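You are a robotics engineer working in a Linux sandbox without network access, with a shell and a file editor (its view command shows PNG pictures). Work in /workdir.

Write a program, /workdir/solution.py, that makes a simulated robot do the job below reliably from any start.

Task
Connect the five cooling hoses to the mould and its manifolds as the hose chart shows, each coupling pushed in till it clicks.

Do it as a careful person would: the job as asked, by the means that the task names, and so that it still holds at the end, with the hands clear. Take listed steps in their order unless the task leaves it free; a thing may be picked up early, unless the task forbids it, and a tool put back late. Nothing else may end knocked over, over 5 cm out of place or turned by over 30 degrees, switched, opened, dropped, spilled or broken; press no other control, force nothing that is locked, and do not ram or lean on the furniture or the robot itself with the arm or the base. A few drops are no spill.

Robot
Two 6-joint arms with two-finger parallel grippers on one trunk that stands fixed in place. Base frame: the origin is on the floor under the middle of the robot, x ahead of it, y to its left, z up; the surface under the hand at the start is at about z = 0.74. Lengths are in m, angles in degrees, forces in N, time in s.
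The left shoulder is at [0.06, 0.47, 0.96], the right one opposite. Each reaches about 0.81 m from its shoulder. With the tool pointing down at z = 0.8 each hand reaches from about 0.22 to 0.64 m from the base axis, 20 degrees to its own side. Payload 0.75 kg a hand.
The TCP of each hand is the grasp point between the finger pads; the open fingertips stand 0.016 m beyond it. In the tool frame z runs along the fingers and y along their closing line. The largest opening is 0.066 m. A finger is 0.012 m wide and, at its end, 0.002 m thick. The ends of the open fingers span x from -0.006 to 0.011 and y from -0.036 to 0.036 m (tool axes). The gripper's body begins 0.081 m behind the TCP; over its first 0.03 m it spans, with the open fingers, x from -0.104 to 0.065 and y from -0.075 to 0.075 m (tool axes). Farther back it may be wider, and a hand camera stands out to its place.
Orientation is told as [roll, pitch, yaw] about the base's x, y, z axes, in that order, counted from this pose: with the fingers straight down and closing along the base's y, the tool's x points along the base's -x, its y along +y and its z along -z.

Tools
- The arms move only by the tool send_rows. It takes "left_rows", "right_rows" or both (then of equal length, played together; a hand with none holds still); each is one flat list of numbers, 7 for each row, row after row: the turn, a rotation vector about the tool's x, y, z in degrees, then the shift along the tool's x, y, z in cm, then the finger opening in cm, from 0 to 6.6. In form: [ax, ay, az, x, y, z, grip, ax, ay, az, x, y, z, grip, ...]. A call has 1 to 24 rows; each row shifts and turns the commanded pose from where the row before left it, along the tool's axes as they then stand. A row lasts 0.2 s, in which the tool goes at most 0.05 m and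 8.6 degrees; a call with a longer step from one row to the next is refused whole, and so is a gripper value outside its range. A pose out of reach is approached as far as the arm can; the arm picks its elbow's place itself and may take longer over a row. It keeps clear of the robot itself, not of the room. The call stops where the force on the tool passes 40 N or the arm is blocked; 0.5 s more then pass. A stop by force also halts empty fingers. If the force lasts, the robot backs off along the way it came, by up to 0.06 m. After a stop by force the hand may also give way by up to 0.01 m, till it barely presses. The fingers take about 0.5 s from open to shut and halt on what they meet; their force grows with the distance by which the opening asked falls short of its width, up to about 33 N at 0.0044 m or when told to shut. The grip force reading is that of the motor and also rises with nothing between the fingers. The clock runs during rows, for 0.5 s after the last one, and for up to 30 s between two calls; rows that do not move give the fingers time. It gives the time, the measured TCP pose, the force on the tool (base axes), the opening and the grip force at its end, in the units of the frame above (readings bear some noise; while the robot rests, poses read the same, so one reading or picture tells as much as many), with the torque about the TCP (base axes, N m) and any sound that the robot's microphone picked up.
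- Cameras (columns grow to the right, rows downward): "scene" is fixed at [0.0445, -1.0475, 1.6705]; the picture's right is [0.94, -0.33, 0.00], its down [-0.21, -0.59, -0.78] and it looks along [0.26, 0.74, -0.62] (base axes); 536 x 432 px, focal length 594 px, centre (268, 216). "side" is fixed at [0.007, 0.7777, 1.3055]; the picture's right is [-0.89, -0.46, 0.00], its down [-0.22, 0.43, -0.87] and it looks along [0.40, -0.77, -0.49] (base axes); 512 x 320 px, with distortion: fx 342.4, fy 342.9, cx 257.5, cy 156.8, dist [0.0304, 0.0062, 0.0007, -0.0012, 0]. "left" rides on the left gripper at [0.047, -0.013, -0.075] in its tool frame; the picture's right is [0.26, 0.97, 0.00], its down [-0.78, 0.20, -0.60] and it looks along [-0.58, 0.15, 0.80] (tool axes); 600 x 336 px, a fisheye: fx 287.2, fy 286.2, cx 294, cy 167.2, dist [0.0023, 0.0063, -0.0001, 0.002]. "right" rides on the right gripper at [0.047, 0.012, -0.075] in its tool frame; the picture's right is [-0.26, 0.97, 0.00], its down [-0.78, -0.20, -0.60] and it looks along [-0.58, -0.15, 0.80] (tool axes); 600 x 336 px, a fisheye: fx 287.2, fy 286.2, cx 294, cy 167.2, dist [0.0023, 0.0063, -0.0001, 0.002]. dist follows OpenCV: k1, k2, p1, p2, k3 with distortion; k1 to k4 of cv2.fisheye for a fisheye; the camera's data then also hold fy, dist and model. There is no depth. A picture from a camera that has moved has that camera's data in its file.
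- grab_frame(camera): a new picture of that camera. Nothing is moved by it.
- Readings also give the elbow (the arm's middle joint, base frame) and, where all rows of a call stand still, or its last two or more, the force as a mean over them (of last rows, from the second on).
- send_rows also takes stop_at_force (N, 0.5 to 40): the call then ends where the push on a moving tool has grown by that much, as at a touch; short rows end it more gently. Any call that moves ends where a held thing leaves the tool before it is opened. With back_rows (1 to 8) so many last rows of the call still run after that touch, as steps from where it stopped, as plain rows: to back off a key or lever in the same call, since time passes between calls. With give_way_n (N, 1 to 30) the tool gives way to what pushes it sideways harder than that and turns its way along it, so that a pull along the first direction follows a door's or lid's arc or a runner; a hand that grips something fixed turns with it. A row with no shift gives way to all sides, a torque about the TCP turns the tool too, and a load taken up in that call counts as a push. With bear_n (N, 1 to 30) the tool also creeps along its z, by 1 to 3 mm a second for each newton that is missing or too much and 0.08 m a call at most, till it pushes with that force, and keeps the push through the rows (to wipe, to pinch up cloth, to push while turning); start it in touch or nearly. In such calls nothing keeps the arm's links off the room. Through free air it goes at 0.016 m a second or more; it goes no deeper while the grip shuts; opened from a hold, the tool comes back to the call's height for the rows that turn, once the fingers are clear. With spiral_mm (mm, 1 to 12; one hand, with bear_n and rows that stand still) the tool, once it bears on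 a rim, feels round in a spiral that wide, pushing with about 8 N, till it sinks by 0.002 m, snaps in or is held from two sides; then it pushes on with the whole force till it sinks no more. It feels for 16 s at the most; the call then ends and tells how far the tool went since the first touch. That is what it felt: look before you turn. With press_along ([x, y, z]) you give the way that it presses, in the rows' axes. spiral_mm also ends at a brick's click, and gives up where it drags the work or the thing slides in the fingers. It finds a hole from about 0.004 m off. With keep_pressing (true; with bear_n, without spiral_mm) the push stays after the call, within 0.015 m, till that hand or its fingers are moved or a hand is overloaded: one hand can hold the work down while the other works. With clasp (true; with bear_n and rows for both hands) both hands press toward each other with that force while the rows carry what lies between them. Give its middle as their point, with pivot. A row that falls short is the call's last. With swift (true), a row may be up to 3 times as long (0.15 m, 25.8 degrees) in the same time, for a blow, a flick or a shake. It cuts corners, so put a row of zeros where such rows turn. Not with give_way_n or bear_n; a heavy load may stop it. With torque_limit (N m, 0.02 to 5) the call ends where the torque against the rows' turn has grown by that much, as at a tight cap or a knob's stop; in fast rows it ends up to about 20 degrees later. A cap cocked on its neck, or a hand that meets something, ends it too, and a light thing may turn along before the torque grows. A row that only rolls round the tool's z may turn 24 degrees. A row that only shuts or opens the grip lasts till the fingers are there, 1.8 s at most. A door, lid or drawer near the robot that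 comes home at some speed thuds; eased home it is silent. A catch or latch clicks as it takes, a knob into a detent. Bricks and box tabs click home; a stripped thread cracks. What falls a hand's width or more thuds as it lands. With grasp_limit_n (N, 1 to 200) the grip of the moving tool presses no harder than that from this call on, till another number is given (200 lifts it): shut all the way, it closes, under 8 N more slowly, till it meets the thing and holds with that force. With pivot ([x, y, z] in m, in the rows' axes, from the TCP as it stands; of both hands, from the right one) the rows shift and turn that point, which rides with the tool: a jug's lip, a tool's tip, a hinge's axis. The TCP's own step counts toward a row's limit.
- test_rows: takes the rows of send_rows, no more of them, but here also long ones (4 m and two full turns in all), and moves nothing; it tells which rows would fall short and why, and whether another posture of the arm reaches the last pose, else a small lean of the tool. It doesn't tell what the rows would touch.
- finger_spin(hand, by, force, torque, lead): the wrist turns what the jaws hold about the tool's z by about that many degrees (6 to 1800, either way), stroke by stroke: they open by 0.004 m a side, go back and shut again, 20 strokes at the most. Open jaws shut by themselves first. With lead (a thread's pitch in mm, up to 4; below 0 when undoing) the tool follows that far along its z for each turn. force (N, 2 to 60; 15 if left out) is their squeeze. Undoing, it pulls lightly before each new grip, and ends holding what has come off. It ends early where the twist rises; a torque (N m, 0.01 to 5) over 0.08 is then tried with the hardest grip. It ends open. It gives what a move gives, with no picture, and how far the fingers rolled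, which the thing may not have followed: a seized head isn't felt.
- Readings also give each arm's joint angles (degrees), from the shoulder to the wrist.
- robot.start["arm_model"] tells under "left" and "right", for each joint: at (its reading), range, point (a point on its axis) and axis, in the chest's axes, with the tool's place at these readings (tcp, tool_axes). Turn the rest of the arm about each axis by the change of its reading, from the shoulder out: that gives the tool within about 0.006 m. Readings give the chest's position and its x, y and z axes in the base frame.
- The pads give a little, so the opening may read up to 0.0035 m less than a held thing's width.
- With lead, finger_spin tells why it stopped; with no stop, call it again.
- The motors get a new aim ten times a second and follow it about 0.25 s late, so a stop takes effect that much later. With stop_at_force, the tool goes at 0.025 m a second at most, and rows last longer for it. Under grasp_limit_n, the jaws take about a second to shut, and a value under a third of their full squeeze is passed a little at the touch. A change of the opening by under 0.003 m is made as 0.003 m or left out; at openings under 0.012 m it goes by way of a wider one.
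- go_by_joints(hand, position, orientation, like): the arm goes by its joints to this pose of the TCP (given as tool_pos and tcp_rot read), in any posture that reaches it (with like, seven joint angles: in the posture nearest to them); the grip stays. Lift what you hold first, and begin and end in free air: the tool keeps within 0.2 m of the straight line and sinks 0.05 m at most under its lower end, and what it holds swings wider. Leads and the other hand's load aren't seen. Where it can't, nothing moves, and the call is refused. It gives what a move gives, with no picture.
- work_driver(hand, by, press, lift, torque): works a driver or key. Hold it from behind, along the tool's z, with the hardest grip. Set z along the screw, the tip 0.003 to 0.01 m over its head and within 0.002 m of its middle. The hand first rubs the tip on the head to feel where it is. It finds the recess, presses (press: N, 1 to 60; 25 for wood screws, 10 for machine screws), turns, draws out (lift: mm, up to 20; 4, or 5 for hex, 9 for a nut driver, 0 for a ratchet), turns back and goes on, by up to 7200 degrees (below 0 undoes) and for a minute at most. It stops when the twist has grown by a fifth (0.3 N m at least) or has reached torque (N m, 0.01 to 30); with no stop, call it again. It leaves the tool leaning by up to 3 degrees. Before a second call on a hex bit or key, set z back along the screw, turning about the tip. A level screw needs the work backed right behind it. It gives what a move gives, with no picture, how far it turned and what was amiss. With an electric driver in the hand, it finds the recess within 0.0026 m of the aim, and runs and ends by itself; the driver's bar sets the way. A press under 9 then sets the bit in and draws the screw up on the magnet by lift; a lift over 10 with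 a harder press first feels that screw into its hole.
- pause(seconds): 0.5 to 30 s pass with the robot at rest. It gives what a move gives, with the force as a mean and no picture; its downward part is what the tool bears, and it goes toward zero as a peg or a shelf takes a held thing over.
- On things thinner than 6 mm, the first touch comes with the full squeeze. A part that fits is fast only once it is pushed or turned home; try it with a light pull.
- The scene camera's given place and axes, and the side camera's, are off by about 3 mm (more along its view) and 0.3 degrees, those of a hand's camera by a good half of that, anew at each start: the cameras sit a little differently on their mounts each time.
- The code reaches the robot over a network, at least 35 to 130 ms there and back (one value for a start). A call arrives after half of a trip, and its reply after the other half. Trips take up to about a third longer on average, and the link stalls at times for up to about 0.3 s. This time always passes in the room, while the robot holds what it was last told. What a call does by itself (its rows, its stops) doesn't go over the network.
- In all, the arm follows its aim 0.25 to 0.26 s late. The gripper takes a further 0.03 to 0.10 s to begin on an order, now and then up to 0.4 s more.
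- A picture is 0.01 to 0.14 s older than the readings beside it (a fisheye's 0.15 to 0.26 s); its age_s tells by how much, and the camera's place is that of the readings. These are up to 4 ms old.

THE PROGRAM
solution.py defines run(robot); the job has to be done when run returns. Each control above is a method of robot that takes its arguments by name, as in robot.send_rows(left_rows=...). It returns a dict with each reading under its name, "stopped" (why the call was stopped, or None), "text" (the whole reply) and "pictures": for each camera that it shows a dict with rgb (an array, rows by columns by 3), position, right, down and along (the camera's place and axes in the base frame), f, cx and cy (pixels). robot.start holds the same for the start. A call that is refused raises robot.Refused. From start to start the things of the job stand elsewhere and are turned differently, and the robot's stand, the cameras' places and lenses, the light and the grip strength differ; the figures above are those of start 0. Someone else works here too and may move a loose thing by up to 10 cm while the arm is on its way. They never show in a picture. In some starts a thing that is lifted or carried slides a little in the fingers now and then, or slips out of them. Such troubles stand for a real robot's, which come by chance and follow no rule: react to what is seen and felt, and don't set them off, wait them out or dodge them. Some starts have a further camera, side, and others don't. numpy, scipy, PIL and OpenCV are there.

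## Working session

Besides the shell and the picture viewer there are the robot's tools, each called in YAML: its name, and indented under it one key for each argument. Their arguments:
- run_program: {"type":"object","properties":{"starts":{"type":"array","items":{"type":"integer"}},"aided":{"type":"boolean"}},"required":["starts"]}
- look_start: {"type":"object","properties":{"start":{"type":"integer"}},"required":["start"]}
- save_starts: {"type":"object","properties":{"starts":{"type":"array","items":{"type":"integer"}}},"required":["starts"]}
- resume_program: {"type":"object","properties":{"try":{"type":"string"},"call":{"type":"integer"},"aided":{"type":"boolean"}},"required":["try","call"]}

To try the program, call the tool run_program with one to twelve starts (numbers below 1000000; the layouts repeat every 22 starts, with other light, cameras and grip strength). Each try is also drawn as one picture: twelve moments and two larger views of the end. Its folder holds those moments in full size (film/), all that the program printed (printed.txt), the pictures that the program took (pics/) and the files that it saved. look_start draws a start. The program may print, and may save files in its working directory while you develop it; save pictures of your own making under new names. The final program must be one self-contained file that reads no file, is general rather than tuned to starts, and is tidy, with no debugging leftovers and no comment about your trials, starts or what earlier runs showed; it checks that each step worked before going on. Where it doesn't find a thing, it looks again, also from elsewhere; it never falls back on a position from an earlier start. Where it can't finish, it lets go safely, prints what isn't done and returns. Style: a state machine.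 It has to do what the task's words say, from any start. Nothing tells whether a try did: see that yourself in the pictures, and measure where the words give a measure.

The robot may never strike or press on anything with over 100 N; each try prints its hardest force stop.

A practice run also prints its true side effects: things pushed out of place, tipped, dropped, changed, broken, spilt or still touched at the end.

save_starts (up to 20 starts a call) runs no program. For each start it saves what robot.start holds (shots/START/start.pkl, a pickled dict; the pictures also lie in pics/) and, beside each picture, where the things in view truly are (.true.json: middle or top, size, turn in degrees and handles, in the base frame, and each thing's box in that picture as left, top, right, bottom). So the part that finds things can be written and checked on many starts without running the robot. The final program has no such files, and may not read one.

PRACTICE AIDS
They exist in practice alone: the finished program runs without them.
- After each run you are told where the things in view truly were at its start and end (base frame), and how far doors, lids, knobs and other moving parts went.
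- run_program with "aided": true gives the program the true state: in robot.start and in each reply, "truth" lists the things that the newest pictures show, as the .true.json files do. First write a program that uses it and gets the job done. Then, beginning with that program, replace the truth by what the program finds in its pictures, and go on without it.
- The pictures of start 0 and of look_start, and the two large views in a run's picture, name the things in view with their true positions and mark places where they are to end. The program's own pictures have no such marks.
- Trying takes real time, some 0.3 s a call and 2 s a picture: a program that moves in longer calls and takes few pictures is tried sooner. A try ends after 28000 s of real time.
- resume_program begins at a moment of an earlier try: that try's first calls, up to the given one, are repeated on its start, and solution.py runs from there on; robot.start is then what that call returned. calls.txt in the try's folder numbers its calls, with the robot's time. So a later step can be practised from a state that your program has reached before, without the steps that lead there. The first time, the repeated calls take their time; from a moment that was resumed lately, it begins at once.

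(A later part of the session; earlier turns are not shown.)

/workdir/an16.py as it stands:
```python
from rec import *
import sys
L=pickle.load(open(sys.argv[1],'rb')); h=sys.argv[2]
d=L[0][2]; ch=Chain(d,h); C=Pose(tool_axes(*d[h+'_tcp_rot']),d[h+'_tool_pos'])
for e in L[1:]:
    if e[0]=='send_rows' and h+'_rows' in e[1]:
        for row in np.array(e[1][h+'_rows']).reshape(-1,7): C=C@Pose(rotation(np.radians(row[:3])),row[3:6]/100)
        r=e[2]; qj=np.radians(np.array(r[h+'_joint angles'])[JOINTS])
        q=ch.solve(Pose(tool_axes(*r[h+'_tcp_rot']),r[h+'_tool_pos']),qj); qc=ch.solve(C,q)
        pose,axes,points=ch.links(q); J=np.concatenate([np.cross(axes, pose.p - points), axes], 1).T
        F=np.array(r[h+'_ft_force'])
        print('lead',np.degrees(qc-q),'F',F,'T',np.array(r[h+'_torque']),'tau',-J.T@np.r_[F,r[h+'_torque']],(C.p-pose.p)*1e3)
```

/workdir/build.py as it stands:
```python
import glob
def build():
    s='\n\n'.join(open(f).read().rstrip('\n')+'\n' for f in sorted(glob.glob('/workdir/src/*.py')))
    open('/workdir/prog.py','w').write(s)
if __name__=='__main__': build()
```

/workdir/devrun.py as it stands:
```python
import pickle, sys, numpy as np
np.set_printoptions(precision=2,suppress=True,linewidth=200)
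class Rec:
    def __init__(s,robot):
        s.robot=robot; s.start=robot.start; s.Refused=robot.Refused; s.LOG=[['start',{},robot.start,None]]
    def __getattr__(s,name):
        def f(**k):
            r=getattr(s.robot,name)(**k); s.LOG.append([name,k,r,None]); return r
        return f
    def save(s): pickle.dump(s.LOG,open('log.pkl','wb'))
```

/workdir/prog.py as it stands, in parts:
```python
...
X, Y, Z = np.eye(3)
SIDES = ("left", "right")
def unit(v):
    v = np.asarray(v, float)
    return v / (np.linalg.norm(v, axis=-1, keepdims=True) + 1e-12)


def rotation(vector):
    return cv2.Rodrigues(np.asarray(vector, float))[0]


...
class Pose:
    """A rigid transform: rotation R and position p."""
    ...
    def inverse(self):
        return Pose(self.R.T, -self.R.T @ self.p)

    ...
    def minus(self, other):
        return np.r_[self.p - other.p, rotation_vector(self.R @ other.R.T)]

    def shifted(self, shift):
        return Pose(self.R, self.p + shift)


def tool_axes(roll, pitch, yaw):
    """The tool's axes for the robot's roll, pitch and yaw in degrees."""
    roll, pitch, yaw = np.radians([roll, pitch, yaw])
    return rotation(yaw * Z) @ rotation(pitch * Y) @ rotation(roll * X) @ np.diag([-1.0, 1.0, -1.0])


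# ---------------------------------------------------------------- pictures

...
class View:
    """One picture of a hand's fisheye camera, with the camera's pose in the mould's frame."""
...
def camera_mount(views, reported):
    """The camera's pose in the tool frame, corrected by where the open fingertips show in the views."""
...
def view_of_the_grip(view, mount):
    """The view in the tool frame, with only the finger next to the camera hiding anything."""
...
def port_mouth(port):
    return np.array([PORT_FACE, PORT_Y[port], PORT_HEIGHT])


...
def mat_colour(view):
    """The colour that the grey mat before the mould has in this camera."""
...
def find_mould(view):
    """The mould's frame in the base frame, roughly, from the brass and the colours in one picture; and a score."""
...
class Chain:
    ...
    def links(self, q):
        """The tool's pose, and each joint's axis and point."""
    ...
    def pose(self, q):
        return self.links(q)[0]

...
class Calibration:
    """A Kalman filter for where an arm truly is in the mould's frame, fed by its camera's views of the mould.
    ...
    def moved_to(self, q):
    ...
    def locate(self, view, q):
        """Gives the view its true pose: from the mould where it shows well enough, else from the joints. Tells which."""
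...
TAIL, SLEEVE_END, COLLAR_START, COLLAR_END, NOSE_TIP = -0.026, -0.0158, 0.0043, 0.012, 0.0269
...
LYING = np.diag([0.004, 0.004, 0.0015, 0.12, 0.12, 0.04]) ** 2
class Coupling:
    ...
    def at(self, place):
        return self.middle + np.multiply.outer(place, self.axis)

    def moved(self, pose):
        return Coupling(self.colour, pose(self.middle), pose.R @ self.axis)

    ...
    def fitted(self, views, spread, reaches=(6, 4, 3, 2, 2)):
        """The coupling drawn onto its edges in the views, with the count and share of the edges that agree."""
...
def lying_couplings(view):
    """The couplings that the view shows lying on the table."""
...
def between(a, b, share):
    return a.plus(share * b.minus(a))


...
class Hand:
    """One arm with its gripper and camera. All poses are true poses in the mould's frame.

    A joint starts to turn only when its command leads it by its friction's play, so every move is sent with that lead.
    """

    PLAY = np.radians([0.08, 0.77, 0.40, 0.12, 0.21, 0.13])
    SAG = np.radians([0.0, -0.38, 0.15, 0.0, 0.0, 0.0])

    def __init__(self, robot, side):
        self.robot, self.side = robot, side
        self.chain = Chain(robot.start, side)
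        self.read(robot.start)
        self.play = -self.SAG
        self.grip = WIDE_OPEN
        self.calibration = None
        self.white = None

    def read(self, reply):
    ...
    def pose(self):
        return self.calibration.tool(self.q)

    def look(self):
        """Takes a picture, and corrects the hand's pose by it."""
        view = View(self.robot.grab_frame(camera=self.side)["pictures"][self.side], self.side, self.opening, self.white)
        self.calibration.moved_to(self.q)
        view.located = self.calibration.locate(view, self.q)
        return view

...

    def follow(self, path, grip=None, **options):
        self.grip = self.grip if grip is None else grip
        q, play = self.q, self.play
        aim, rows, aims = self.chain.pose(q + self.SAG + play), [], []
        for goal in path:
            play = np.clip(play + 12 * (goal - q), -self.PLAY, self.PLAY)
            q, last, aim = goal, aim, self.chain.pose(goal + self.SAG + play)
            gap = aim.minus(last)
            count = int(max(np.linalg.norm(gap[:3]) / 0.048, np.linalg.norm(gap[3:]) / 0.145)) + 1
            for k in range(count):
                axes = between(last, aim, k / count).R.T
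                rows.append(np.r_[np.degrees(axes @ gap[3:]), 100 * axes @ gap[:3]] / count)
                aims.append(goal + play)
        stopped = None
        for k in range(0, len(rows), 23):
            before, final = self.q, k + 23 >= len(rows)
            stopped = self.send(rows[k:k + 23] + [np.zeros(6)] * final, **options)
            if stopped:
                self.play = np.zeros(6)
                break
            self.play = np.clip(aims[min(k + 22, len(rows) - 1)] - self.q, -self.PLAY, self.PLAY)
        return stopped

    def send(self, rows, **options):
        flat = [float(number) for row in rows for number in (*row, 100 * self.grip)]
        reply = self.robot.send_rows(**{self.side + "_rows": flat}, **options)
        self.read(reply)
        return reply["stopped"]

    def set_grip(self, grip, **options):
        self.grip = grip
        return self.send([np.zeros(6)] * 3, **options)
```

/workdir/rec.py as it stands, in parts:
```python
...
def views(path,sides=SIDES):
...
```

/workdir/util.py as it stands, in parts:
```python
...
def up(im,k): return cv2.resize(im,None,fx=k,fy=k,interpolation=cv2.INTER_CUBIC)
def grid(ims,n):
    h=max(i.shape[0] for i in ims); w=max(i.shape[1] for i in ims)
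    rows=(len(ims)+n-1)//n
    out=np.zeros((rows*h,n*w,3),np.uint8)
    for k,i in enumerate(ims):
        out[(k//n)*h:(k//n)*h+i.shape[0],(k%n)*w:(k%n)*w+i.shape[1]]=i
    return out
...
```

View /workdir/tmp/a.png

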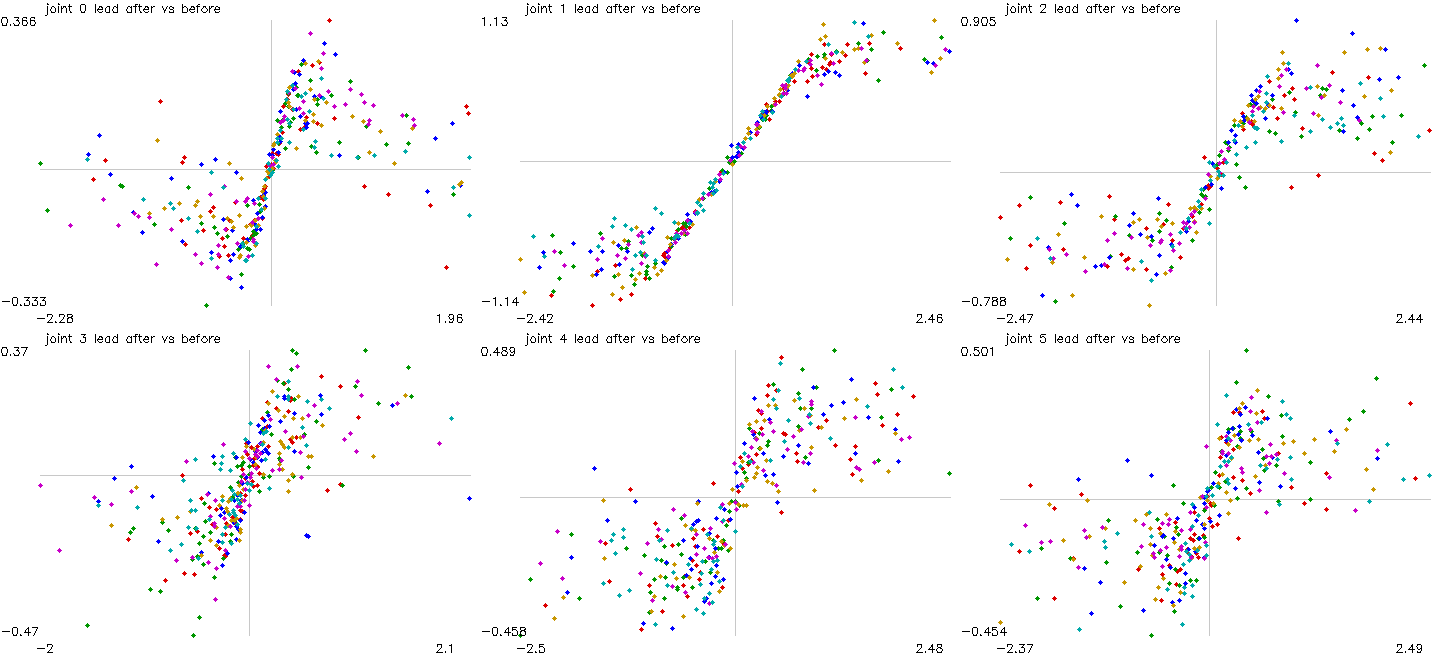

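```bash
cd /workdir; python - <<'EOF'
p='/workdir/src/f_hand.py'; s=open(p).read()
s=s.replace("    SAG = np.radians([0.0, -0.38, 0.15, 0.0, 0.0, 0.0])\n","    SAG = np.radians([0.0, -0.38, 0.15, 0.0, 0.0, 0.0])\n    STIFFNESS = np.array([62.0, 300.0, 277.0, 70.0, 200.0, 50.0])\n")
s=s.replace("PLAY = np.radians([0.08, 0.77, 0.40, 0.12, 0.21, 0.13])","PLAY = np.radians([0.13, 0.77, 0.40, 0.13, 0.21, 0.15])")
i=s.index('    def follow('); j=s.index('    def send(')
s=s[:i]+'''    def follow(self, path, grip=None, touching=False, **options):
        self.grip = self.grip if grip is None else grip
        q, play, aims = self.q, self.play, []
        for goal in path:
            q, play = goal, np.clip(play + 12 * (goal - q), -self.PLAY, self.PLAY)
            aims.append(goal + play)
        stopped = self.command(aims, **options)
        if not touching:
            self.play = np.clip(self.play, -self.PLAY, self.PLAY)
        return stopped

    def lead_for(self, force, point):
        """How far the joints' commands must lead them for the hand to push with this force at this point."""
        _, axes, points = self.chain.links(self.q)
        to_base = self.chain.pose(self.q) @ self.pose.inverse()
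        return (np.cross(to_base(point) - points, to_base.R @ force) * axes).sum(1) / self.STIFFNESS

    def command(self, aims, **options):
        """Sends the rows that take the joints' commands through the aims."""
        aim, rows, reached = self.chain.pose(self.q + self.SAG + self.play), [], []
        for goal in aims:
            last, aim = aim, self.chain.pose(goal + self.SAG)
            gap = aim.minus(last)
            count = int(max(np.linalg.norm(gap[:3]) / 0.048, np.linalg.norm(gap[3:]) / 0.145)) + 1
            for k in range(count):
                axes = between(last, aim, k / count).R.T
                rows.append(np.r_[np.degrees(axes @ gap[3:]), 100 * axes @ gap[:3]] / count)
                reached.append(goal)
        for k in range(0, len(rows), 23):
            stopped = self.send(rows[k:k + 23] + [np.zeros(6)] * (k + 23 >= len(rows)), **options)
            self.play = np.zeros(6) if stopped else reached[min(k + 22, len(rows) - 1)] - self.q
            if stopped:
                return stopped
        return None

'''+s[j:]
open(p,'w').write(s)
EOF
python build.py
cat > exp.py <<'EOF'
from prog import *
from devrun import Rec
def setup(robot):
    H={}
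    for h in SIDES:
        a=Hand(robot,h); v=View(robot.start['pictures'][h],h,0.066)
        a.calibration=Calibration(a.chain,find_mould(v)[0],camera_mount([v],a.reported.inverse()@v.reported),0.015); a.calibration.moved_to(a.q); a.calibration.locate(v,a.q); a.white=mat_colour(v); H[h]=a
    return H
def extra(a):
    return '|'.join(l for l in a.text.split('\n') if not l.startswith(('t:','left_','right_','chest','left joints','right joints')))
def rep(n,a,T=None):
    print(n,a.pose.p*1e3,'err',None if T is None else a.pose.minus(T)*[1e3,1e3,1e3,57.3,57.3,57.3],'F',a.force,'open',a.opening,extra(a))
GRIP=np.array([0.0035,0,0.0115]); HELD=np.diag([.003,.0005,.003,.06,.02,.06])**2
def pick(a,near,pitch=-25,place=-0.006):
    Rg=tool_axes(0,pitch,0); a.go(Pose(Rg,np.r_[near,0.11]-0.03*X),grip=0.034)
    c=min(lying_couplings(a.look()),key=lambda c:np.linalg.norm(c.middle[:2]-near))
    for hgt in (0.05,0.02):
        Rg=tool_axes(0,pitch,np.degrees(np.arctan2(c.axis[1],c.axis[0]))); G=Pose(Rg,c.at(place)-Rg@GRIP); G.p[2]=0.008-(Rg@GRIP)[2]
        a.go(G.shifted(hgt*Z)); v=a.look(); c=c.fitted([v],LYING); print('seen',c.colour,c.middle*1e3,c.axis,c.share)
    Rg=tool_axes(0,pitch,np.degrees(np.arctan2(c.axis[1],c.axis[0]))); G=Pose(Rg,c.at(place)-Rg@GRIP); G.p[2]=0.007-(Rg@GRIP)[2]
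    a.go(G,pace=0.012,touching=True); rep('down',a,G); a.set_grip(0); rep('shut',a,G)
    held=c.moved(a.pose.inverse()); held.middle[1]=0; held.axis[1]=0
    a.go(G.shifted(0.045*Z),pace=0.02)
    return held
def measure(a,held):
    v=a.look(); t=held.fitted([view_of_the_grip(v,a.calibration.mount)],HELD)
    print('   held',t.middle*1e3,t.axis,t.agree,round(t.share,2),'mould',v.agree); return t
def aimed(held,port,gap,off=(0,0),roll=0):
    ax=held.axis; y=unit(Y-(Y@ax)*ax); Rt=rotation(np.radians(roll)*X)@np.array([ax,y,np.cross(ax,y)])
    return Pose(Rt,port_mouth(port)+[-gap,*off]-Rt@held.at(NOSE_TIP))
def tip(a,held,port): return (held.moved(a.pose).at(NOSE_TIP)-port_mouth(port))*1e3
EOF
cat > solution.py <<'EOF'
import sys; sys.path.insert(0,'/workdir')
from exp import *
def run(robot):
    robot=Rec(robot)
    try: go(robot)
    finally: robot.save()
def go(robot):
    H=setup(robot); L,R=H['left'],H['right']
    R.go(Pose(tool_axes(0,0,0),[-0.25,-0.5,0.26]))
    held=pick(L,np.array([-0.096,0.144])); port='1'
    L.go(aimed(held,port,0.02)); held=measure(L,held)
    for gap in (0.012,0.007,0.003,-0.001,-0.005,-0.009):
        L.go(aimed(held,port,gap),pace=0.01); print(gap,tip(L,held,port),L.force,extra(L))
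        if gap in (0.007,-0.005,-0.009): held=measure(L,held); print('   ',tip(L,held,port))
    q0=L.q; p0=np.clip(L.play,-L.PLAY,L.PLAY)
    for F in (4,8,12,16,20,24,28,20,10,0):
        L.command([L.q+p0+L.lead_for(F*X,port_mouth(port))]); print('F',F,tip(L,held,port),L.force,L.opening,extra(L))
        if F in (12,28,0): held=measure(L,held); print('   ',tip(L,held,port))
    robot.grab_frame(camera='side')
    for F in (-4,-8,0):
        L.command([L.q+L.lead_for(F*X,port_mouth(port))]); print('F',F,tip(L,held,port),L.force,L.opening,extra(L))
    held=measure(L,held)
    L.set_grip(0.028); L.look(); L.go(L.pose.shifted([-0.02,0,0.05])); L.look();  robot.grab_frame(camera='scene'); robot.grab_frame(camera='side')
EOF
```

```text
(no output)
```

run_program:
  starts: [0]

```text
start 0: the program ran to its end; ended at 50 s after 45 calls; force stops 0; side effects: none; picture: runs/008_start0/film.png
truly, at the start (base frame, m): blue hose middle [0.402, 0.433, 0.745]; blue coupling middle [0.528, 0.422, 0.748], turned -123.0 degrees; blue coupling middle [0.463, 0.322, 0.748], turned -123.0 degrees; blue hose middle [0.323, 0.094, 0.745]; blue coupling middle [0.439, 0.144, 0.748], turned -95.0 degrees; blue coupling middle [0.428, 0.025, 0.748], turned -95.0 degrees; black hose middle [0.297, 0.005, 0.748]; black coupling middle [0.414, 0.054, 0.748], turned -93.0 degrees; black coupling middle [0.404, -0.058, 0.748], turned -93.0 degrees; red hose middle [0.319, -0.171, 0.745]; red coupling middle [0.437, -0.126, 0.748], turned -97.0 degrees; red coupling middle [0.421, -0.245, 0.748], turned -97.0 degrees; red hose middle [0.372, -0.422, 0.745]; red coupling middle [0.474, -0.347, 0.748], turned -82.0 degrees; red coupling middle [0.49, -0.466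, 0.748], turned -82.0 degrees
truly, at the end (base frame, m): blue hose middle [0.402, 0.433, 0.745]; blue coupling middle [0.528, 0.422, 0.748], turned -123.0 degrees; blue coupling middle [0.463, 0.322, 0.748], turned -123.0 degrees; blue hose middle [0.344, 0.082, 0.745]; blue coupling middle [0.466, 0.078, 0.748], turned -117.0 degrees; blue coupling middle [0.432, 0.019, 0.748], turned -93.0 degrees; black hose middle [0.298, 0.007, 0.748]; black coupling middle [0.414, 0.055, 0.748], turned -95.0 degrees; black coupling middle [0.404, -0.058, 0.748], turned -93.0 degrees; red hose middle [0.319, -0.171, 0.745]; red coupling middle [0.437, -0.126, 0.748], turned -97.0 degrees; red coupling middle [0.421, -0.245, 0.748], turned -97.0 degrees; red hose middle [0.372, -0.422, 0.745]; red coupling middle [0.474, -0.347, 0.748], turned -82.0 degrees; red coupling middle [0.49, -0.466, 0.748], turned -82.0 degrees
seen blue [-96.22 144.54   7.51] [ 1.   -0.08 -0.  ] 0.8
seen blue [-95.63 144.45   7.63] [ 1.   -0.09 -0.01] 0.7090909090909091
down [-102.23  143.88   19.38] err [ 1.06 -1.23  0.48 -0.17 -0.35 -0.33] F [-5.   3.1  5.9] open 0.0338 
shut [-102.74  143.53   19.46] err [ 0.54 -1.58  0.56 -0.23 -0.04 -0.46] F [-5.61  5.55  4.48] open 0.0144 
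   held [-0.86  0.11 12.02] [-0.91 -0.01  0.41] 18 0.43 mould 84
0.012 [-12.67  -0.34  -0.93] [-7.8  7.3  1.7] 
0.007 [-6.29 -0.74 -0.6 ] [-8.7  8.7  1.8] 
   held [-0.38  0.08 11.27] [-0.91 -0.01  0.42] 26 0.62 mould 74
    [-6.93 -0.62 -0.17]
0.003 [-1.03  0.08  0.56] [-6.7  7.4  1.7] 
-0.001 [ 1.09 -3.79  0.34] [-5.9  3.9  2.5] 
-0.005 [ 1.12 -5.8  -1.85] [-13.4   8.9   3.5] 
   held [-0.2   0.11 11.06] [-0.91 -0.    0.42] 22 0.52 mould 89
    [ 0.57 -5.34 -1.77]
-0.009 [ 0.52 -6.76 -3.93] [-18.   12.    4.1] 
   held [-0.46  0.12 11.44] [-0.91 -0.01  0.41] 23 0.55 mould 100
    [ 0.88 -7.05 -3.76]
F 4 [ 0.97 -7.1  -4.02] [-20.9   9.8   3.1] 0.0144 
F 8 [ 1.06 -7.18 -4.12] [-26.6   9.7   2.8] 0.0144 
F 12 [ 1.46 -7.18 -4.67] [-30.8  10.3   4.4] 0.0144 
   held [-0.45  0.25 11.32] [-0.92 -0.01  0.4 ] 21 0.5 mould 94
    [ 1.27 -7.3  -4.13]
F 16 [ 1.47 -7.25 -4.23] [-33.8   8.1   3.7] 0.0144 
F 20 [ 0.89 -7.89 -4.06] [ 2.8 -3.1 -0.1] 0.0144 stops so far: 1|stopped in row 2 (left hand): the arm was blocked; the commanded pose is now the measured one
F 24 [ 0.87 -8.36 -4.28] [ 3.5 -2.2  1.1] 0.0144 stops so far: 2|stopped in row 3 (left hand): the arm was blocked; the commanded pose is now the measured one
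F 28 [ 1.06 -7.84 -5.54] [ 3.2 -3.   0. ] 0.0144 stops so far: 3|stopped in row 4 (left hand): the arm was blocked; the commanded pose is now the measured one
   held [-0.58  0.2  11.85] [-0.92  0.    0.38] 24 0.56 mould 91
    [ 1.46 -7.49 -5.7 ]
F 20 [ 1.95 -7.38 -5.91] [-20.   -3.7   4.4] 0.0144 stops so far: 3
F 10 [ 1.85 -7.48 -6.01] [-11.6  -1.1   2.8] 0.0144 stops so far: 3
F 0 [ 1.55 -7.6  -6.1 ] [-0.2 -1.   0.8] 0.0144 stops so far: 3
   held [ 0.07  0.15 10.91] [-0.92 -0.01  0.39] 26 0.6 mould 97
    [ 0.66 -7.98 -5.63]
F -4 [ -9.18 -18.77  -6.03] [ 0.3  0.3 -1.9] 0.0144 stops so far: 3
F -8 [-30.74 -39.19  -8.16] [-1.2  2.6  1.1] 0.0144 stops so far: 3
F 0 [-31.26 -38.8   -7.86] [-6.2  6.9  0.7] 0.0144 stops so far: 3
   held [ 0.35 -0.01 10.47] [-0.92 -0.    0.39] 27 0.63 mould 106
```

```bash
cd /workdir; python - <<'EOF'
import sys; sys.path.insert(0,'/workdir')
from rec import *
V=views('/workdir/runs/008_start0/log.pkl',['left'])
ims=[up(np.clip(V[k].rgb[90:220,240:340]*1.5,0,255).astype(np.uint8),4) for k in (4,5,6,7)]
save('a',grid(ims,4))
EOF
python an16.py runs/008_start0/log.pkl left | sed -n '7,17p'
```

```text
lead [-0.16  0.64 -0.58  0.08  0.36  0.01] F [-7.3  7.4  1.8] T [-0.18 -0.2  -0.15] tau [ 0.31 -0.42 -2.88 -0.21 -1.52  0.06] [ 1.59  0.89 -3.21]
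lead [-0.25  0.52 -0.55  0.08  0.33 -0.33] F [-7.8  7.3  1.7] T [-0.12 -0.19 -0.16] tau [ 0.13 -0.57 -2.99 -0.19 -1.64  0.1 ] [ 2.19  1.41 -2.35]
lead [-0.24  0.37 -0.17 -0.06  0.17 -0.32] F [-8.7  8.7  1.8] T [-0.18 -0.19 -0.12] tau [ 0.49 -0.73 -3.45 -0.24 -1.93  0.04] [ 1.33  2.42 -2.73]
lead [-0.12  0.39  0.05 -0.37 -0.52  0.11] F [-6.7  7.4  1.7] T [-0.09 -0.01  0.07] tau [ 0.89 -0.59 -2.83 -0.26 -1.76 -0.1 ] [ 1.21  0.69 -3.4 ]
lead [-0.36  0.51 -0.28 -0.49 -0.17  0.17] F [-5.9  3.9  2.5] T [0.27 0.09 0.05] tau [-0.37  0.03 -1.84 -0.19 -1.37  0.06] [ 3.59  2.62 -2.88]
lead [-0.9   0.39 -0.41 -0.95  0.01  0.54] F [-13.4   8.9   3.5] T [-0.17 -0.23 -0.14] tau [-1.1  -0.32 -4.01 -0.59 -2.29  0.06] [ 8.32  7.08 -0.79]
lead [-1.95  0.24 -0.4  -1.41 -0.67  0.24] F [-18.   12.    4.1] T [-0.17 -0.23 -0.1 ] tau [-1.39 -0.9  -5.67 -0.89 -3.24  0.02] [16.94 13.49  1.5 ]
lead [-3.31  0.04 -0.41 -1.88 -0.98  0.3 ] F [-20.9   9.8   3.1] T [-0.15 -0.17 -0.08] tau [-3.38 -1.6  -6.19 -1.45 -3.22  0.01] [26.95 23.53  4.21]
lead [-4.66  0.05 -0.85 -2.17 -0.77  0.09] F [-26.6   9.7   2.8] T [-0.13 -0.18 -0.13] tau [-5.53 -2.43 -7.63 -2.05 -3.71  0.07] [36.85 33.79  6.63]
lead [-6.02 -0.23 -0.76 -2.59 -1.2   0.11] F [-30.8  10.3   4.4] T [-0.3   0.06 -0.05] tau [-6.7  -2.15 -8.32 -2.69 -4.15 -0.07] [46.2  44.32  9.57]
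lead [-7.39 -0.17 -1.21 -2.85 -1.08 -0.04] F [-33.8   8.1   3.7] T [-0.16  0.03 -0.08] tau [-8.77 -2.71 -8.8  -3.09 -4.16  0.01] [55.84 55.11 11.72]
```

View /workdir/tmp/a.png

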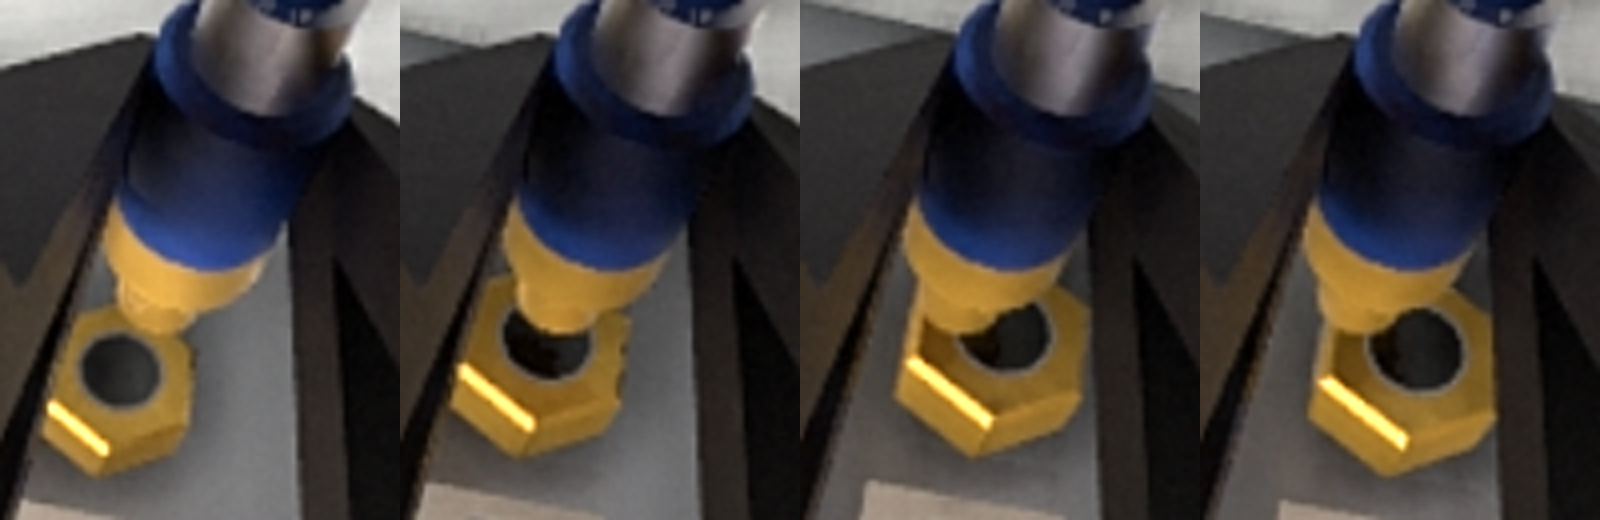

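```bash
cd /workdir; cat > solution.py <<'EOF'
import sys; sys.path.insert(0,'/workdir')
from exp import *
def run(robot):
    robot=Rec(robot)
    try: go(robot)
    finally: robot.save()
def go(robot):
    H=setup(robot); L,R=H['left'],H['right']
    R.go(Pose(tool_axes(0,0,0),[-0.25,-0.5,0.26]))
    for y,pitch,roll in ((0.1125,-25,0),(0.1125,-10,0),(0.26,-25,0)):
      Rg=tool_axes(roll,pitch,0)
      for step,n in ((1,1),(3,1),(3,3),(6,6),(6,12)):
        T=Pose(Rg,[-0.085,y,0.06]); L.go(T.shifted(-0.02*X),grip=0.02); L.go(T,pace=0.01)
        p0=L.pose.p; d=L.pose.R.T@X; o=[]; Q=[]
        for k in range(int(min(24/step,12))):
            q=L.q; L.send([np.r_[0,0,0,d*step/10/n]]*n); o.append((L.pose.p-p0)*1e3-[(k+1)*step,0,0]); Q.append(np.degrees(L.q-q))
        o=np.array(o); print(y,pitch,step,n,'start',(p0-T.p)*1e3); print(o.T.round(1))
        if step==1: print(np.array(Q).T.round(2))
EOF
```

```text
(no output)
```

run_program:
  starts: [0]

```text
start 0: the program ran to its end; ended at 200 s after 139 calls; force stops 0; side effects: none; picture: runs/009_start0/film.png
truly, at the start (base frame, m): blue hose middle [0.402, 0.433, 0.745]; blue coupling middle [0.528, 0.422, 0.748], turned -123.0 degrees; blue coupling middle [0.463, 0.322, 0.748], turned -123.0 degrees; blue hose middle [0.323, 0.094, 0.745]; blue coupling middle [0.439, 0.144, 0.748], turned -95.0 degrees; blue coupling middle [0.428, 0.025, 0.748], turned -95.0 degrees; black hose middle [0.297, 0.005, 0.748]; black coupling middle [0.414, 0.054, 0.748], turned -93.0 degrees; black coupling middle [0.404, -0.058, 0.748], turned -93.0 degrees; red hose middle [0.319, -0.171, 0.745]; red coupling middle [0.437, -0.126, 0.748], turned -97.0 degrees; red coupling middle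 [0.421, -0.245, 0.748], turned -97.0 degrees; red hose middle [0.372, -0.422, 0.745]; red coupling middle [0.474, -0.347, 0.748], turned -82.0 degrees; red coupling middle [0.49, -0.466, 0.748], turned -82.0 degrees
truly, at the end (base frame, m): blue hose middle [0.402, 0.433, 0.745]; blue coupling middle [0.528, 0.422, 0.748], turned -123.0 degrees; blue coupling middle [0.463, 0.322, 0.748], turned -123.0 degrees; blue hose middle [0.323, 0.094, 0.745]; blue coupling middle [0.439, 0.144, 0.748], turned -95.0 degrees; blue coupling middle [0.428, 0.025, 0.748], turned -95.0 degrees; black hose middle [0.297, 0.005, 0.748]; black coupling middle [0.414, 0.054, 0.748], turned -93.0 degrees; black coupling middle [0.404, -0.058, 0.748], turned -93.0 degrees; red hose middle [0.319, -0.171, 0.745]; red coupling middle [0.437, -0.126, 0.748], turned -97.0 degrees; red coupling middle [0.421, -0.245, 0.748], turned -97.0 degrees; red hose middle [0.372, -0.422, 0.745]; red coupling middle [0.474, -0.347, 0.748], turned -82.0 degrees; red coupling middle [0.49, -0.466, 0.748], turned -82.0 degrees; old hoses bin middle [0.79, 0.46, 0.802], turned -90.0 degrees
0.2  0.8  0.4]]
0.1125 -10 1 1 start [-0.43 -0.56  1.52]
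[[ 1.   1.   1.6  1.1  1.9  1.6  1.9  1.6  1.6  1.8  1.3  2. ]
 [ 0.3  1.1  0.6  0.3  0.6  0.2  0.8  0.6  0.7  0.4  0.2  0.4]
 [ 0.   0.3 -0.  -0.2 -0.6 -0.6 -0.8 -0.9 -0.9  0.2 -0.2 -0.4]]
[[-0.19 -0.15 -0.1  -0.02 -0.17 -0.02 -0.16 -0.04 -0.09 -0.08 -0.02 -0.16]
 [ 0.2  -0.03  0.3   0.11  0.22  0.14  0.1   0.12  0.12  0.07  0.13  0.2 ]
 [-0.38 -0.01 -0.51 -0.16 -0.35 -0.27 -0.15 -0.22 -0.22 -0.37 -0.16 -0.35]
 [ 0.05  0.02  0.05  0.01  0.02  0.02  0.03  0.01  0.02  0.04  0.01  0.04]
 [ 0.16  0.02  0.18  0.05  0.11  0.12  0.03  0.09  0.1   0.29  0.03  0.13]
 [-0.24 -0.16 -0.25 -0.03 -0.1  -0.05 -0.18 -0.06 -0.11 -0.13 -0.03 -0.19]]
0.1125 -10 3 1 start [-0.04 -1.21  1.74]
[[-0.   0.1  0.3  0.4  0.7 -0.3 -1.1 -1.2]
 [-0.  -0.  -0.2  0.1 -0.1 -0.1  0.1 -0.8]
 [-0.1  0.  -0.3 -0.5 -0.2 -0.7 -0.6 -0.2]]
0.1125 -10 3 3 start [ 0.62 -1.56  2.23]
[[-0.7  0.2  0.2  0.5  0.2  0.8  0.3  0. ]
 [-0.6  0.4  0.1 -0.4 -0.3  0.2  0.1 -0.5]
 [ 0.1 -0.4 -0.7 -0.9 -0.6 -0.9 -1.1 -0.8]]
0.1125 -10 6 6 start [-0.57 -2.88  2.5 ]
[[-0.6  0.2  0.4  0.7]
 [ 1.  -0.2 -0.1 -0.3]
 [-0.5 -1.6 -1.3 -1.2]]
0.1125 -10 6 12 start [-0.55 -2.48  3.3 ]
[[-0.6 -0.1  0.3 -1.2]
 [ 1.   0.7  0.8  0.8]
 [-1.6 -0.9 -1.  -1.9]]
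0.26 -25 1 1 start [ 1.15 -1.11  0.76]
[[-0.  -0.2 -0.5 -0.4 -0.9 -0.6  0.2 -0.3 -1.2 -0.3 -0.4 -0.9]
 [-0.1  0.1 -0.4  0.3  1.   0.1 -0.3 -0.4 -0.5 -0.7 -0.6 -1.1]
 [ 0.2  0.6 -0.4 -0.3 -0.3 -0.1 -0.1 -0.2 -0.2  0.3  0.4 -0.4]]
[[-0.07 -0.1   0.   -0.2  -0.11 -0.05 -0.13 -0.01  0.   -0.15 -0.09 -0.02]
 [ 0.08  0.01  0.26  0.04  0.02  0.13  0.22  0.08  0.02  0.13  0.07  0.21]
 [-0.22 -0.13 -0.19 -0.11 -0.03 -0.31 -0.41 -0.13 -0.03 -0.39 -0.17 -0.2 ]
 [ 0.19  0.22 -0.1   0.18  0.02  0.37  0.33  0.03  0.02  0.44  0.17  0.24]
 [ 0.12  0.06 -0.05 -0.03  0.03  0.03  0.11  0.07  0.01  0.15  0.04  0.03]
 [-0.18 -0.33  0.11 -0.37 -0.21 -0.44 -0.47  0.04 -0.02 -0.6  -0.26 -0.23]]
0.26 -25 3 1 start [-0.12 -1.54  0.1 ]
[[-0.3 -0.5 -0.5  0.6 -0.4 -0.5  0.1 -0.2]
 [ 0.9  0.6  2.   0.7  0.6  0.5  1.1  1.4]
 [ 0.3  0.1 -0.7 -0.3 -0.2 -0.5 -0.4 -0.8]]
0.26 -25 3 3 start [-0.47 -0.41 -0.1 ]
[[ 0.5  0.4  0.3 -0.5 -0.  -0.1 -0.9 -0. ]
 [-0.4 -0.2 -0.9 -0.7 -0.6 -1.1 -1.3 -1. ]
 [ 0.1  0.4  0.6  0.2  0.5  0.5 -0.2 -0.4]]
0.26 -25 6 6 start [-0.33 -0.82  1.36]
[[-0.4  0.2 -1.7 -0.8]
 [-0.2 -0.9 -0.4 -0.6]
 [-0.2 -0.1 -0.6 -0.6]]
0.26 -25 6 12 start [-0.97 -2.6   0.5 ]
[[-0.   0.3  1.1  0.5]
 [ 0.6  0.2  0.2  0.4]
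 [-0.4  0.4  0.6  0.7]]
```

```bash
cd /workdir; cat >> exp.py <<'EOF'
def creep(a,held,port,gap,off=(0,0),gain=0.6):
    t=held.moved(a.pose).at(NOSE_TIP)-port_mouth(port); fw=max(-gap-t[0],0.001); lat=gain*(np.array(off)-t[1:])
    lat=lat*min(1,0.6*fw/(np.linalg.norm(lat)+1e-9)); d=a.pose.R.T@np.r_[fw,lat]
    a.send([np.r_[0,0,0,d*50]]*2)
EOF
cat > solution.py <<'EOF'
import sys; sys.path.insert(0,'/workdir')
from exp import *
def run(robot):
    robot=Rec(robot)
    try: go(robot)
    finally: robot.save()
def go(robot):
    H=setup(robot); L,R=H['left'],H['right']
    R.go(Pose(tool_axes(0,0,0),[-0.25,-0.5,0.26]))
    held=pick(L,np.array([-0.096,0.144])); port='1'
    L.go(aimed(held,port,0.028)); held=measure(L,held); L.go(aimed(held,port,0.018),pace=0.01); print(tip(L,held,port))
    for gap in (0.013,0.009,0.006,0.0035,0.0015,0,-0.001,-0.002):
        creep(L,held,port,gap); print(gap,tip(L,held,port),L.force,extra(L))
        if gap in (0.009,0.0015,0,-0.001,-0.002): held=measure(L,held); print('   ',tip(L,held,port))
    p0=np.clip(L.play,-L.PLAY,L.PLAY); L.play=p0
    for F in (2,4,6,8,12,16,20,10,0):
        L.command([L.q+p0+L.lead_for(F*X,port_mouth(port))]); print('F',F,tip(L,held,port),L.force,L.opening,extra(L))
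        if F in (4,12,20,0): held=measure(L,held); print('   ',tip(L,held,port))
    robot.grab_frame(camera='side')
    for F in (-3,0):
        L.command([L.q+L.lead_for(F*X,port_mouth(port))]); print('F',F,tip(L,held,port),L.force,L.opening,extra(L))
    held=measure(L,held)
    L.set_grip(0.028); L.look(); L.go(L.pose.shifted([-0.02,0,0.05])); L.look();  robot.grab_frame(camera='scene'); robot.grab_frame(camera='side')
EOF
```

```text
(no output)
```

run_program:
  starts: [0]

```text
start 0: the program ran to its end; ended at 51 s after 49 calls; force stops 0; side effects: none; picture: runs/010_start0/film.png
truly, at the start (base frame, m): blue hose middle [0.402, 0.433, 0.745]; blue coupling middle [0.528, 0.422, 0.748], turned -123.0 degrees; blue coupling middle [0.463, 0.322, 0.748], turned -123.0 degrees; blue hose middle [0.323, 0.094, 0.745]; blue coupling middle [0.439, 0.144, 0.748], turned -95.0 degrees; blue coupling middle [0.428, 0.025, 0.748], turned -95.0 degrees; black hose middle [0.297, 0.005, 0.748]; black coupling middle [0.414, 0.054, 0.748], turned -93.0 degrees; black coupling middle [0.404, -0.058, 0.748], turned -93.0 degrees; red hose middle [0.319, -0.171, 0.745]; red coupling middle [0.437, -0.126, 0.748], turned -97.0 degrees; red coupling middle [0.421, -0.245, 0.748], turned -97.0 degrees; red hose middle [0.372, -0.422, 0.745]; red coupling middle [0.474, -0.347, 0.748], turned -82.0 degrees; red coupling middle [0.49, -0.466, 0.748], turned -82.0 degrees
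truly, at the end (base frame, m): blue hose middle [0.402, 0.433, 0.745]; blue coupling middle [0.528, 0.422, 0.748], turned -123.0 degrees; blue coupling middle [0.463, 0.322, 0.748], turned -123.0 degrees; blue hose middle [0.364, 0.086, 0.758]; blue coupling middle [0.508, 0.113, 0.789], turned -91.0 degrees; blue coupling middle [0.433, 0.014, 0.748], turned -93.0 degrees; black hose middle [0.302, 0.014, 0.748]; black coupling middle [0.421, 0.056, 0.748], turned -100.0 degrees; black coupling middle [0.404, -0.058, 0.748], turned -93.0 degrees; red hose middle [0.319, -0.171, 0.745]; red coupling middle [0.437, -0.126, 0.748], turned -97.0 degrees; red coupling middle [0.421, -0.245, 0.748], turned -97.0 degrees; red hose middle [0.372, -0.422, 0.745]; red coupling middle [0.474, -0.347, 0.748], turned -82.0 degrees; red coupling middle [0.49, -0.466, 0.748], turned -82.0 degrees
seen blue [-95.74 144.39   7.03] [ 1.   -0.09  0.  ] 0.7678571428571429
seen blue [-96.05 144.43   7.79] [ 1.   -0.08 -0.  ] 0.6
down [-102.43  143.43   19.99] err [ 1.28 -1.63  1.09 -0.43 -0.23 -0.18] F [-2.7  3.6  4.8] open 0.034 
shut [-102.04  143.2    20.2 ] err [ 1.67 -1.86  1.29 -0.62 -0.43  0.03] F [-2.33  2.53  3.87] open 0.0146 
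   held [ 1.35 -0.08 10.59] [-0.9  -0.01  0.43] 28 0.65 mould 91
[-18.88  -0.62  -0.05]
0.013 [-12.48  -0.77  -0.26] [-8.4  8.2  1.5] 
0.009 [-8.88  0.29 -0.09] [-7.6  7.8  1.5] 
   held [ 1.43 -0.12 10.37] [-0.91 -0.02  0.42] 25 0.6 mould 74
    [-9.4   0.09 -0.48]
0.006 [-6.01 -0.42  0.29] [-8.2  7.1  2. ] 
0.0035 [-3.93 -0.59 -0.23] [-8.8  7.6  2.6] 
0.0015 [-1.33  0.48 -0.96] [-8.7  7.9  3.1] 
   held [ 1.4  -0.09 10.39] [-0.91 -0.02  0.42] 20 0.48 mould 88
    [-0.98  0.81 -0.42]
0 [ 0.12 -0.18  0.67] [-8.7  7.1  0.4] 
   held [ 0.74  0.03 11.43] [-0.91 -0.01  0.41] 22 0.52 mould 96
    [1.11 0.3  0.05]
-0.001 [ 2.   -0.1   0.25] [-7.9  8.5  1.1] 
   held [ 1.1  -0.06 10.91] [-0.91 -0.01  0.43] 29 0.69 mould 83
    [ 1.4  -0.24  0.05]
-0.002 [ 1.5  -0.34  0.05] [-10.1   8.5   3.2] 
   held [ 1.96 -0.18  9.66] [-0.9  -0.01  0.43] 22 0.52 mould 91
    [ 0.17 -0.49  0.76]
F 2 [ 1.37 -0.62  1.  ] [-10.8   8.8   3.1] 0.0146 
F 4 [ 1.88 -0.46  1.04] [-8.2  3.8  3. ] 0.0146 
   held [ 2.57 -0.28  8.77] [-0.89 -0.01  0.46] 18 0.45 mould 98
    [ 0.97 -0.36  0.7 ]
F 6 [ 1.99 -0.05  1.  ] [-15.2   8.3   2. ] 0.0146 
F 8 [2.28 0.04 0.99] [-10.6   1.6   2.3] 0.0146 
F 12 [ 5.27 -0.2   1.01] [-15.7   4.2   0.1] 0.0146 
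   held [ 2.14 -0.29  9.43] [-0.9  -0.01  0.44] 19 0.45 mould 111
    [ 5.82 -0.2   1.14]
F 16 [ 7.18 -0.32  0.75] [-20.8   3.7   1.4] 0.0146 
F 20 [ 8.45 -0.41  0.58] [-29.1   5.7   0.9] 0.0146 
   held [ 1.93 -0.25  9.72] [-0.9  -0.01  0.44] 16 0.38 mould 111
    [ 8.61 -0.32  0.86]
F 10 [ 8.38 -0.36  1.  ] [-20.    8.4   1.2] 0.0146 
F 0 [ 8.37 -0.39  1.05] [-10.4   7.7   4.3] 0.0146 
   held [ 2.36 -0.34  9.05] [-0.9  -0.01  0.44] 17 0.4 mould 110
    [ 7.75 -0.61  1.22]
F -3 [ 6.55 -0.54  1.44] [-4.3  7.4  0.5] 0.0146 
F 0 [ 6.57 -0.51  1.5 ] [ 3.9 -2.8 -0.9] 0.0146 
   held [ 2.09 -0.29  9.45] [-0.9  -0.01  0.44] 16 0.38 mould 113
```

```bash
cd /workdir; cat > solution.py <<'EOF'
import sys; sys.path.insert(0,'/workdir')
from exp import *
def run(robot):
    robot=Rec(robot)
    try: go(robot)
    finally: robot.save()
def go(robot):
    H=setup(robot); L,R=H['left'],H['right']
    R.go(Pose(tool_axes(0,0,0),[-0.25,-0.5,0.26]))
    held=pick(L,np.array([-0.096,0.144])); port='1'
    L.go(aimed(held,port,0.028)); held=measure(L,held); L.go(aimed(held,port,0.018),pace=0.01); print(tip(L,held,port))
    for gap in (0.013,0.009,0.006,0.0035,0.0015,0,-0.001):
        creep(L,held,port,gap); print(gap,tip(L,held,port),L.force,extra(L))
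        if gap in (0.009,): held=measure(L,held); print('   ',tip(L,held,port))
    p0=np.clip(L.play,-L.PLAY,L.PLAY); L.play=p0
    def truth():
        r=robot.grab_frame(camera='left'); print('      ',[ (t['centre'],t.get('yaw'),t.get('tilt')) for t in r['truth']['things'] if 'coupling' in t['name'] and t['centre'][2]>0.77] if isinstance(r['truth'],dict) else [ (t['centre'],t.get('yaw'),t.get('tilt')) for t in r['truth'] if 'coupling' in t['name'] and t['centre'][2]>0.77])
    truth()
    for F,S in ((4,0),(8,0),(10,0),(12,0),(14,0),(16,0),(18,0),(20,0),(22,-2),(24,-4),(26,-6),(28,-8),(30,-10),(10,0),(0,0)):
        s=L.command([L.q+p0+L.lead_for(F*X+S*Y,port_mouth(port))]); print('F',F,tip(L,held,port),L.force,L.opening,extra(L)); truth()
        if s: break
    robot.grab_frame(camera='side')
    for F in (-4,-8,0):
        L.command([L.q-p0+L.lead_for(F*X,port_mouth(port))]); print('F',F,tip(L,held,port),L.force,L.opening,extra(L)); truth()
    L.set_grip(0.028); L.look(); L.go(L.pose.shifted([-0.02,0,0.05])); L.look();  robot.grab_frame(camera='scene'); robot.grab_frame(camera='side')
EOF
```

```text
(no output)
```

run_program:
  starts: [0]
  aided: true

```text
start 0: the program ran to its end; ended at 55 s after 65 calls; force stops 0; side effects: none; picture: runs/011_start0/film.png
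truly, at the start (base frame, m): blue hose middle [0.402, 0.433, 0.745]; blue coupling middle [0.528, 0.422, 0.748], turned -123.0 degrees; blue coupling middle [0.463, 0.322, 0.748], turned -123.0 degrees; blue hose middle [0.323, 0.094, 0.745]; blue coupling middle [0.439, 0.144, 0.748], turned -95.0 degrees; blue coupling middle [0.428, 0.025, 0.748], turned -95.0 degrees; black hose middle [0.297, 0.005, 0.748]; black coupling middle [0.414, 0.054, 0.748], turned -93.0 degrees; black coupling middle [0.404, -0.058, 0.748], turned -93.0 degrees; red hose middle [0.319, -0.171, 0.745]; red coupling middle [0.437, -0.126, 0.748], turned -97.0 degrees; red coupling middle [0.421, -0.245, 0.748], turned -97.0 degrees; red hose middle [0.372, -0.422, 0.745]; red coupling middle [0.474, -0.347, 0.748], turned -82.0 degrees; red coupling middle [0.49, -0.466, 0.748], turned -82.0 degrees
truly, at the end (base frame, m): blue hose middle [0.402, 0.433, 0.745]; blue coupling middle [0.528, 0.422, 0.748], turned -123.0 degrees; blue coupling middle [0.463, 0.322, 0.748], turned -123.0 degrees; blue hose middle [0.37, 0.087, 0.759]; blue coupling middle [0.513, 0.113, 0.79], turned -91.0 degrees; blue coupling middle [0.437, 0.006, 0.748], turned -100.0 degrees; black hose middle [0.301, 0.013, 0.748]; black coupling middle [0.419, 0.056, 0.748], turned -99.0 degrees; black coupling middle [0.404, -0.058, 0.748], turned -93.0 degrees; red hose middle [0.319, -0.171, 0.745]; red coupling middle [0.437, -0.126, 0.748], turned -97.0 degrees; red coupling middle [0.421, -0.245, 0.748], turned -97.0 degrees; red hose middle [0.372, -0.422, 0.745]; red coupling middle [0.474, -0.347, 0.748], turned -82.0 degrees; red coupling middle [0.49, -0.466, 0.748], turned -82.0 degrees
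144.17   7.64] [ 1.   -0.08 -0.01] 0.6
down [-103.17  144.44   19.47] err [ 0.46 -0.37  0.57 -0.08 -0.15 -0.37] F [-6.1  4.8  7.5] open 0.0336 
shut [-103.39  143.63   19.58] err [ 0.25 -1.19  0.68 -0.18 -0.35 -0.32] F [-5.28  5.41  6.82] open 0.0144 
   held [-0.56 -0.04 11.15] [-0.91 -0.01  0.42] 20 0.48 mould 90
[-18.73   0.04   0.27]
0.013 [-12.65  -0.3   -0.57] [-7.9  7.9  1.4] 
0.009 [-8.45 -0.38  0.1 ] [-7.3  8.8  2.2] 
   held [-0.78 -0.03 11.37] [-0.91 -0.02  0.41] 21 0.51 mould 78
    [-8.27 -0.14  0.07]
0.006 [-5.97 -0.54 -0.05] [-7.1  8.1  1.7] 
0.0035 [-4.07  0.6  -0.46] [-7.7  7.5  2. ] 
0.0015 [-2.38  0.16 -0.08] [-8.6  7.9  3.6] 
0 [ 0.55 -0.52 -0.56] [-8.9  8.4  1.4] 
-0.001 [ 1.85 -0.25  0.27] [-9.1  8.8  1.7] 
       [([0.5, 0.112, 0.79], -90.0, 90)]
F 4 [ 3.46 -0.29  0.37] [-6.1  0.8  1.8] 0.0144 
       [([0.502, 0.112, 0.79], -90.0, 90)]
F 8 [ 4.96 -0.27  0.66] [-11.5   2.    2.8] 0.0144 
       [([0.503, 0.113, 0.79], -90.0, 90)]
F 10 [ 7.69 -0.05  1.08] [-9.2 -0.8 -0.5] 0.0144 
       [([0.506, 0.113, 0.79], -90.0, 90)]
F 12 [8.58 0.02 0.72] [-15.9   2.2   0.6] 0.0144 
       [([0.507, 0.113, 0.79], -91.0, 90)]
F 14 [ 9.07 -0.05  0.7 ] [-17.3   0.6   1.1] 0.0144 
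       [([0.507, 0.113, 0.79], -91.0, 90)]
F 16 [10.06 -0.34  0.74] [-17.6  -0.4   2.5] 0.0144 
       [([0.508, 0.113, 0.79], -91.0, 90)]
F 18 [10.53 -0.49  0.62] [-21.2   1.2   2.6] 0.0144 
       [([0.509, 0.113, 0.79], -92.0, 90)]
F 20 [14.52 -0.47  1.36] [-16.4  -3.9  -1.7] 0.0144 heard: snap
       [([0.513, 0.113, 0.79], -92.0, 89)]
F 22 [14.91 -0.82  1.35] [-19.   -2.5   0.3] 0.0144 
       [([0.513, 0.113, 0.79], -91.0, 89)]
F 24 [15.31 -0.85  1.4 ] [-24.6   1.9   0.8] 0.0144 
       [([0.513, 0.113, 0.79], -91.0, 89)]
F 26 [15.41 -0.77  1.3 ] [-35.3  10.9   1.4] 0.0144 
       [([0.513, 0.113, 0.79], -90.0, 89)]
F 28 [15.42 -0.74  1.31] [-32.2   8.1  -0.3] 0.0144 
       [([0.513, 0.113, 0.79], -90.0, 89)]
F 30 [15.62 -0.86  1.22] [-34.2  10.7  -0.3] 0.0144 
       [([0.513, 0.113, 0.79], -90.0, 89)]
F 10 [15.44 -0.68  1.23] [-11.9  -0.1   2.9] 0.0144 
       [([0.513, 0.112, 0.79], -90.0, 90)]
F 0 [15.23 -0.66  1.24] [-10.8   7.8   4.9] 0.0144 
       [([0.513, 0.112, 0.79], -90.0, 90)]
F -4 [15.05 -0.67  1.4 ] [11.9 -8.6 -4.7] 0.0146 
       [([0.513, 0.112, 0.79], -90.0, 90)]
F -8 [14.56 -0.64  1.53] [19.9 -9.8 -5.5] 0.0146 
       [([0.513, 0.113, 0.79], -90.0, 90)]
F 0 [14.65 -0.57  1.54] [ 13.6 -11.6  -6.8] 0.0146 
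       [([0.513, 0.113, 0.79], -90.0, 90)]
```

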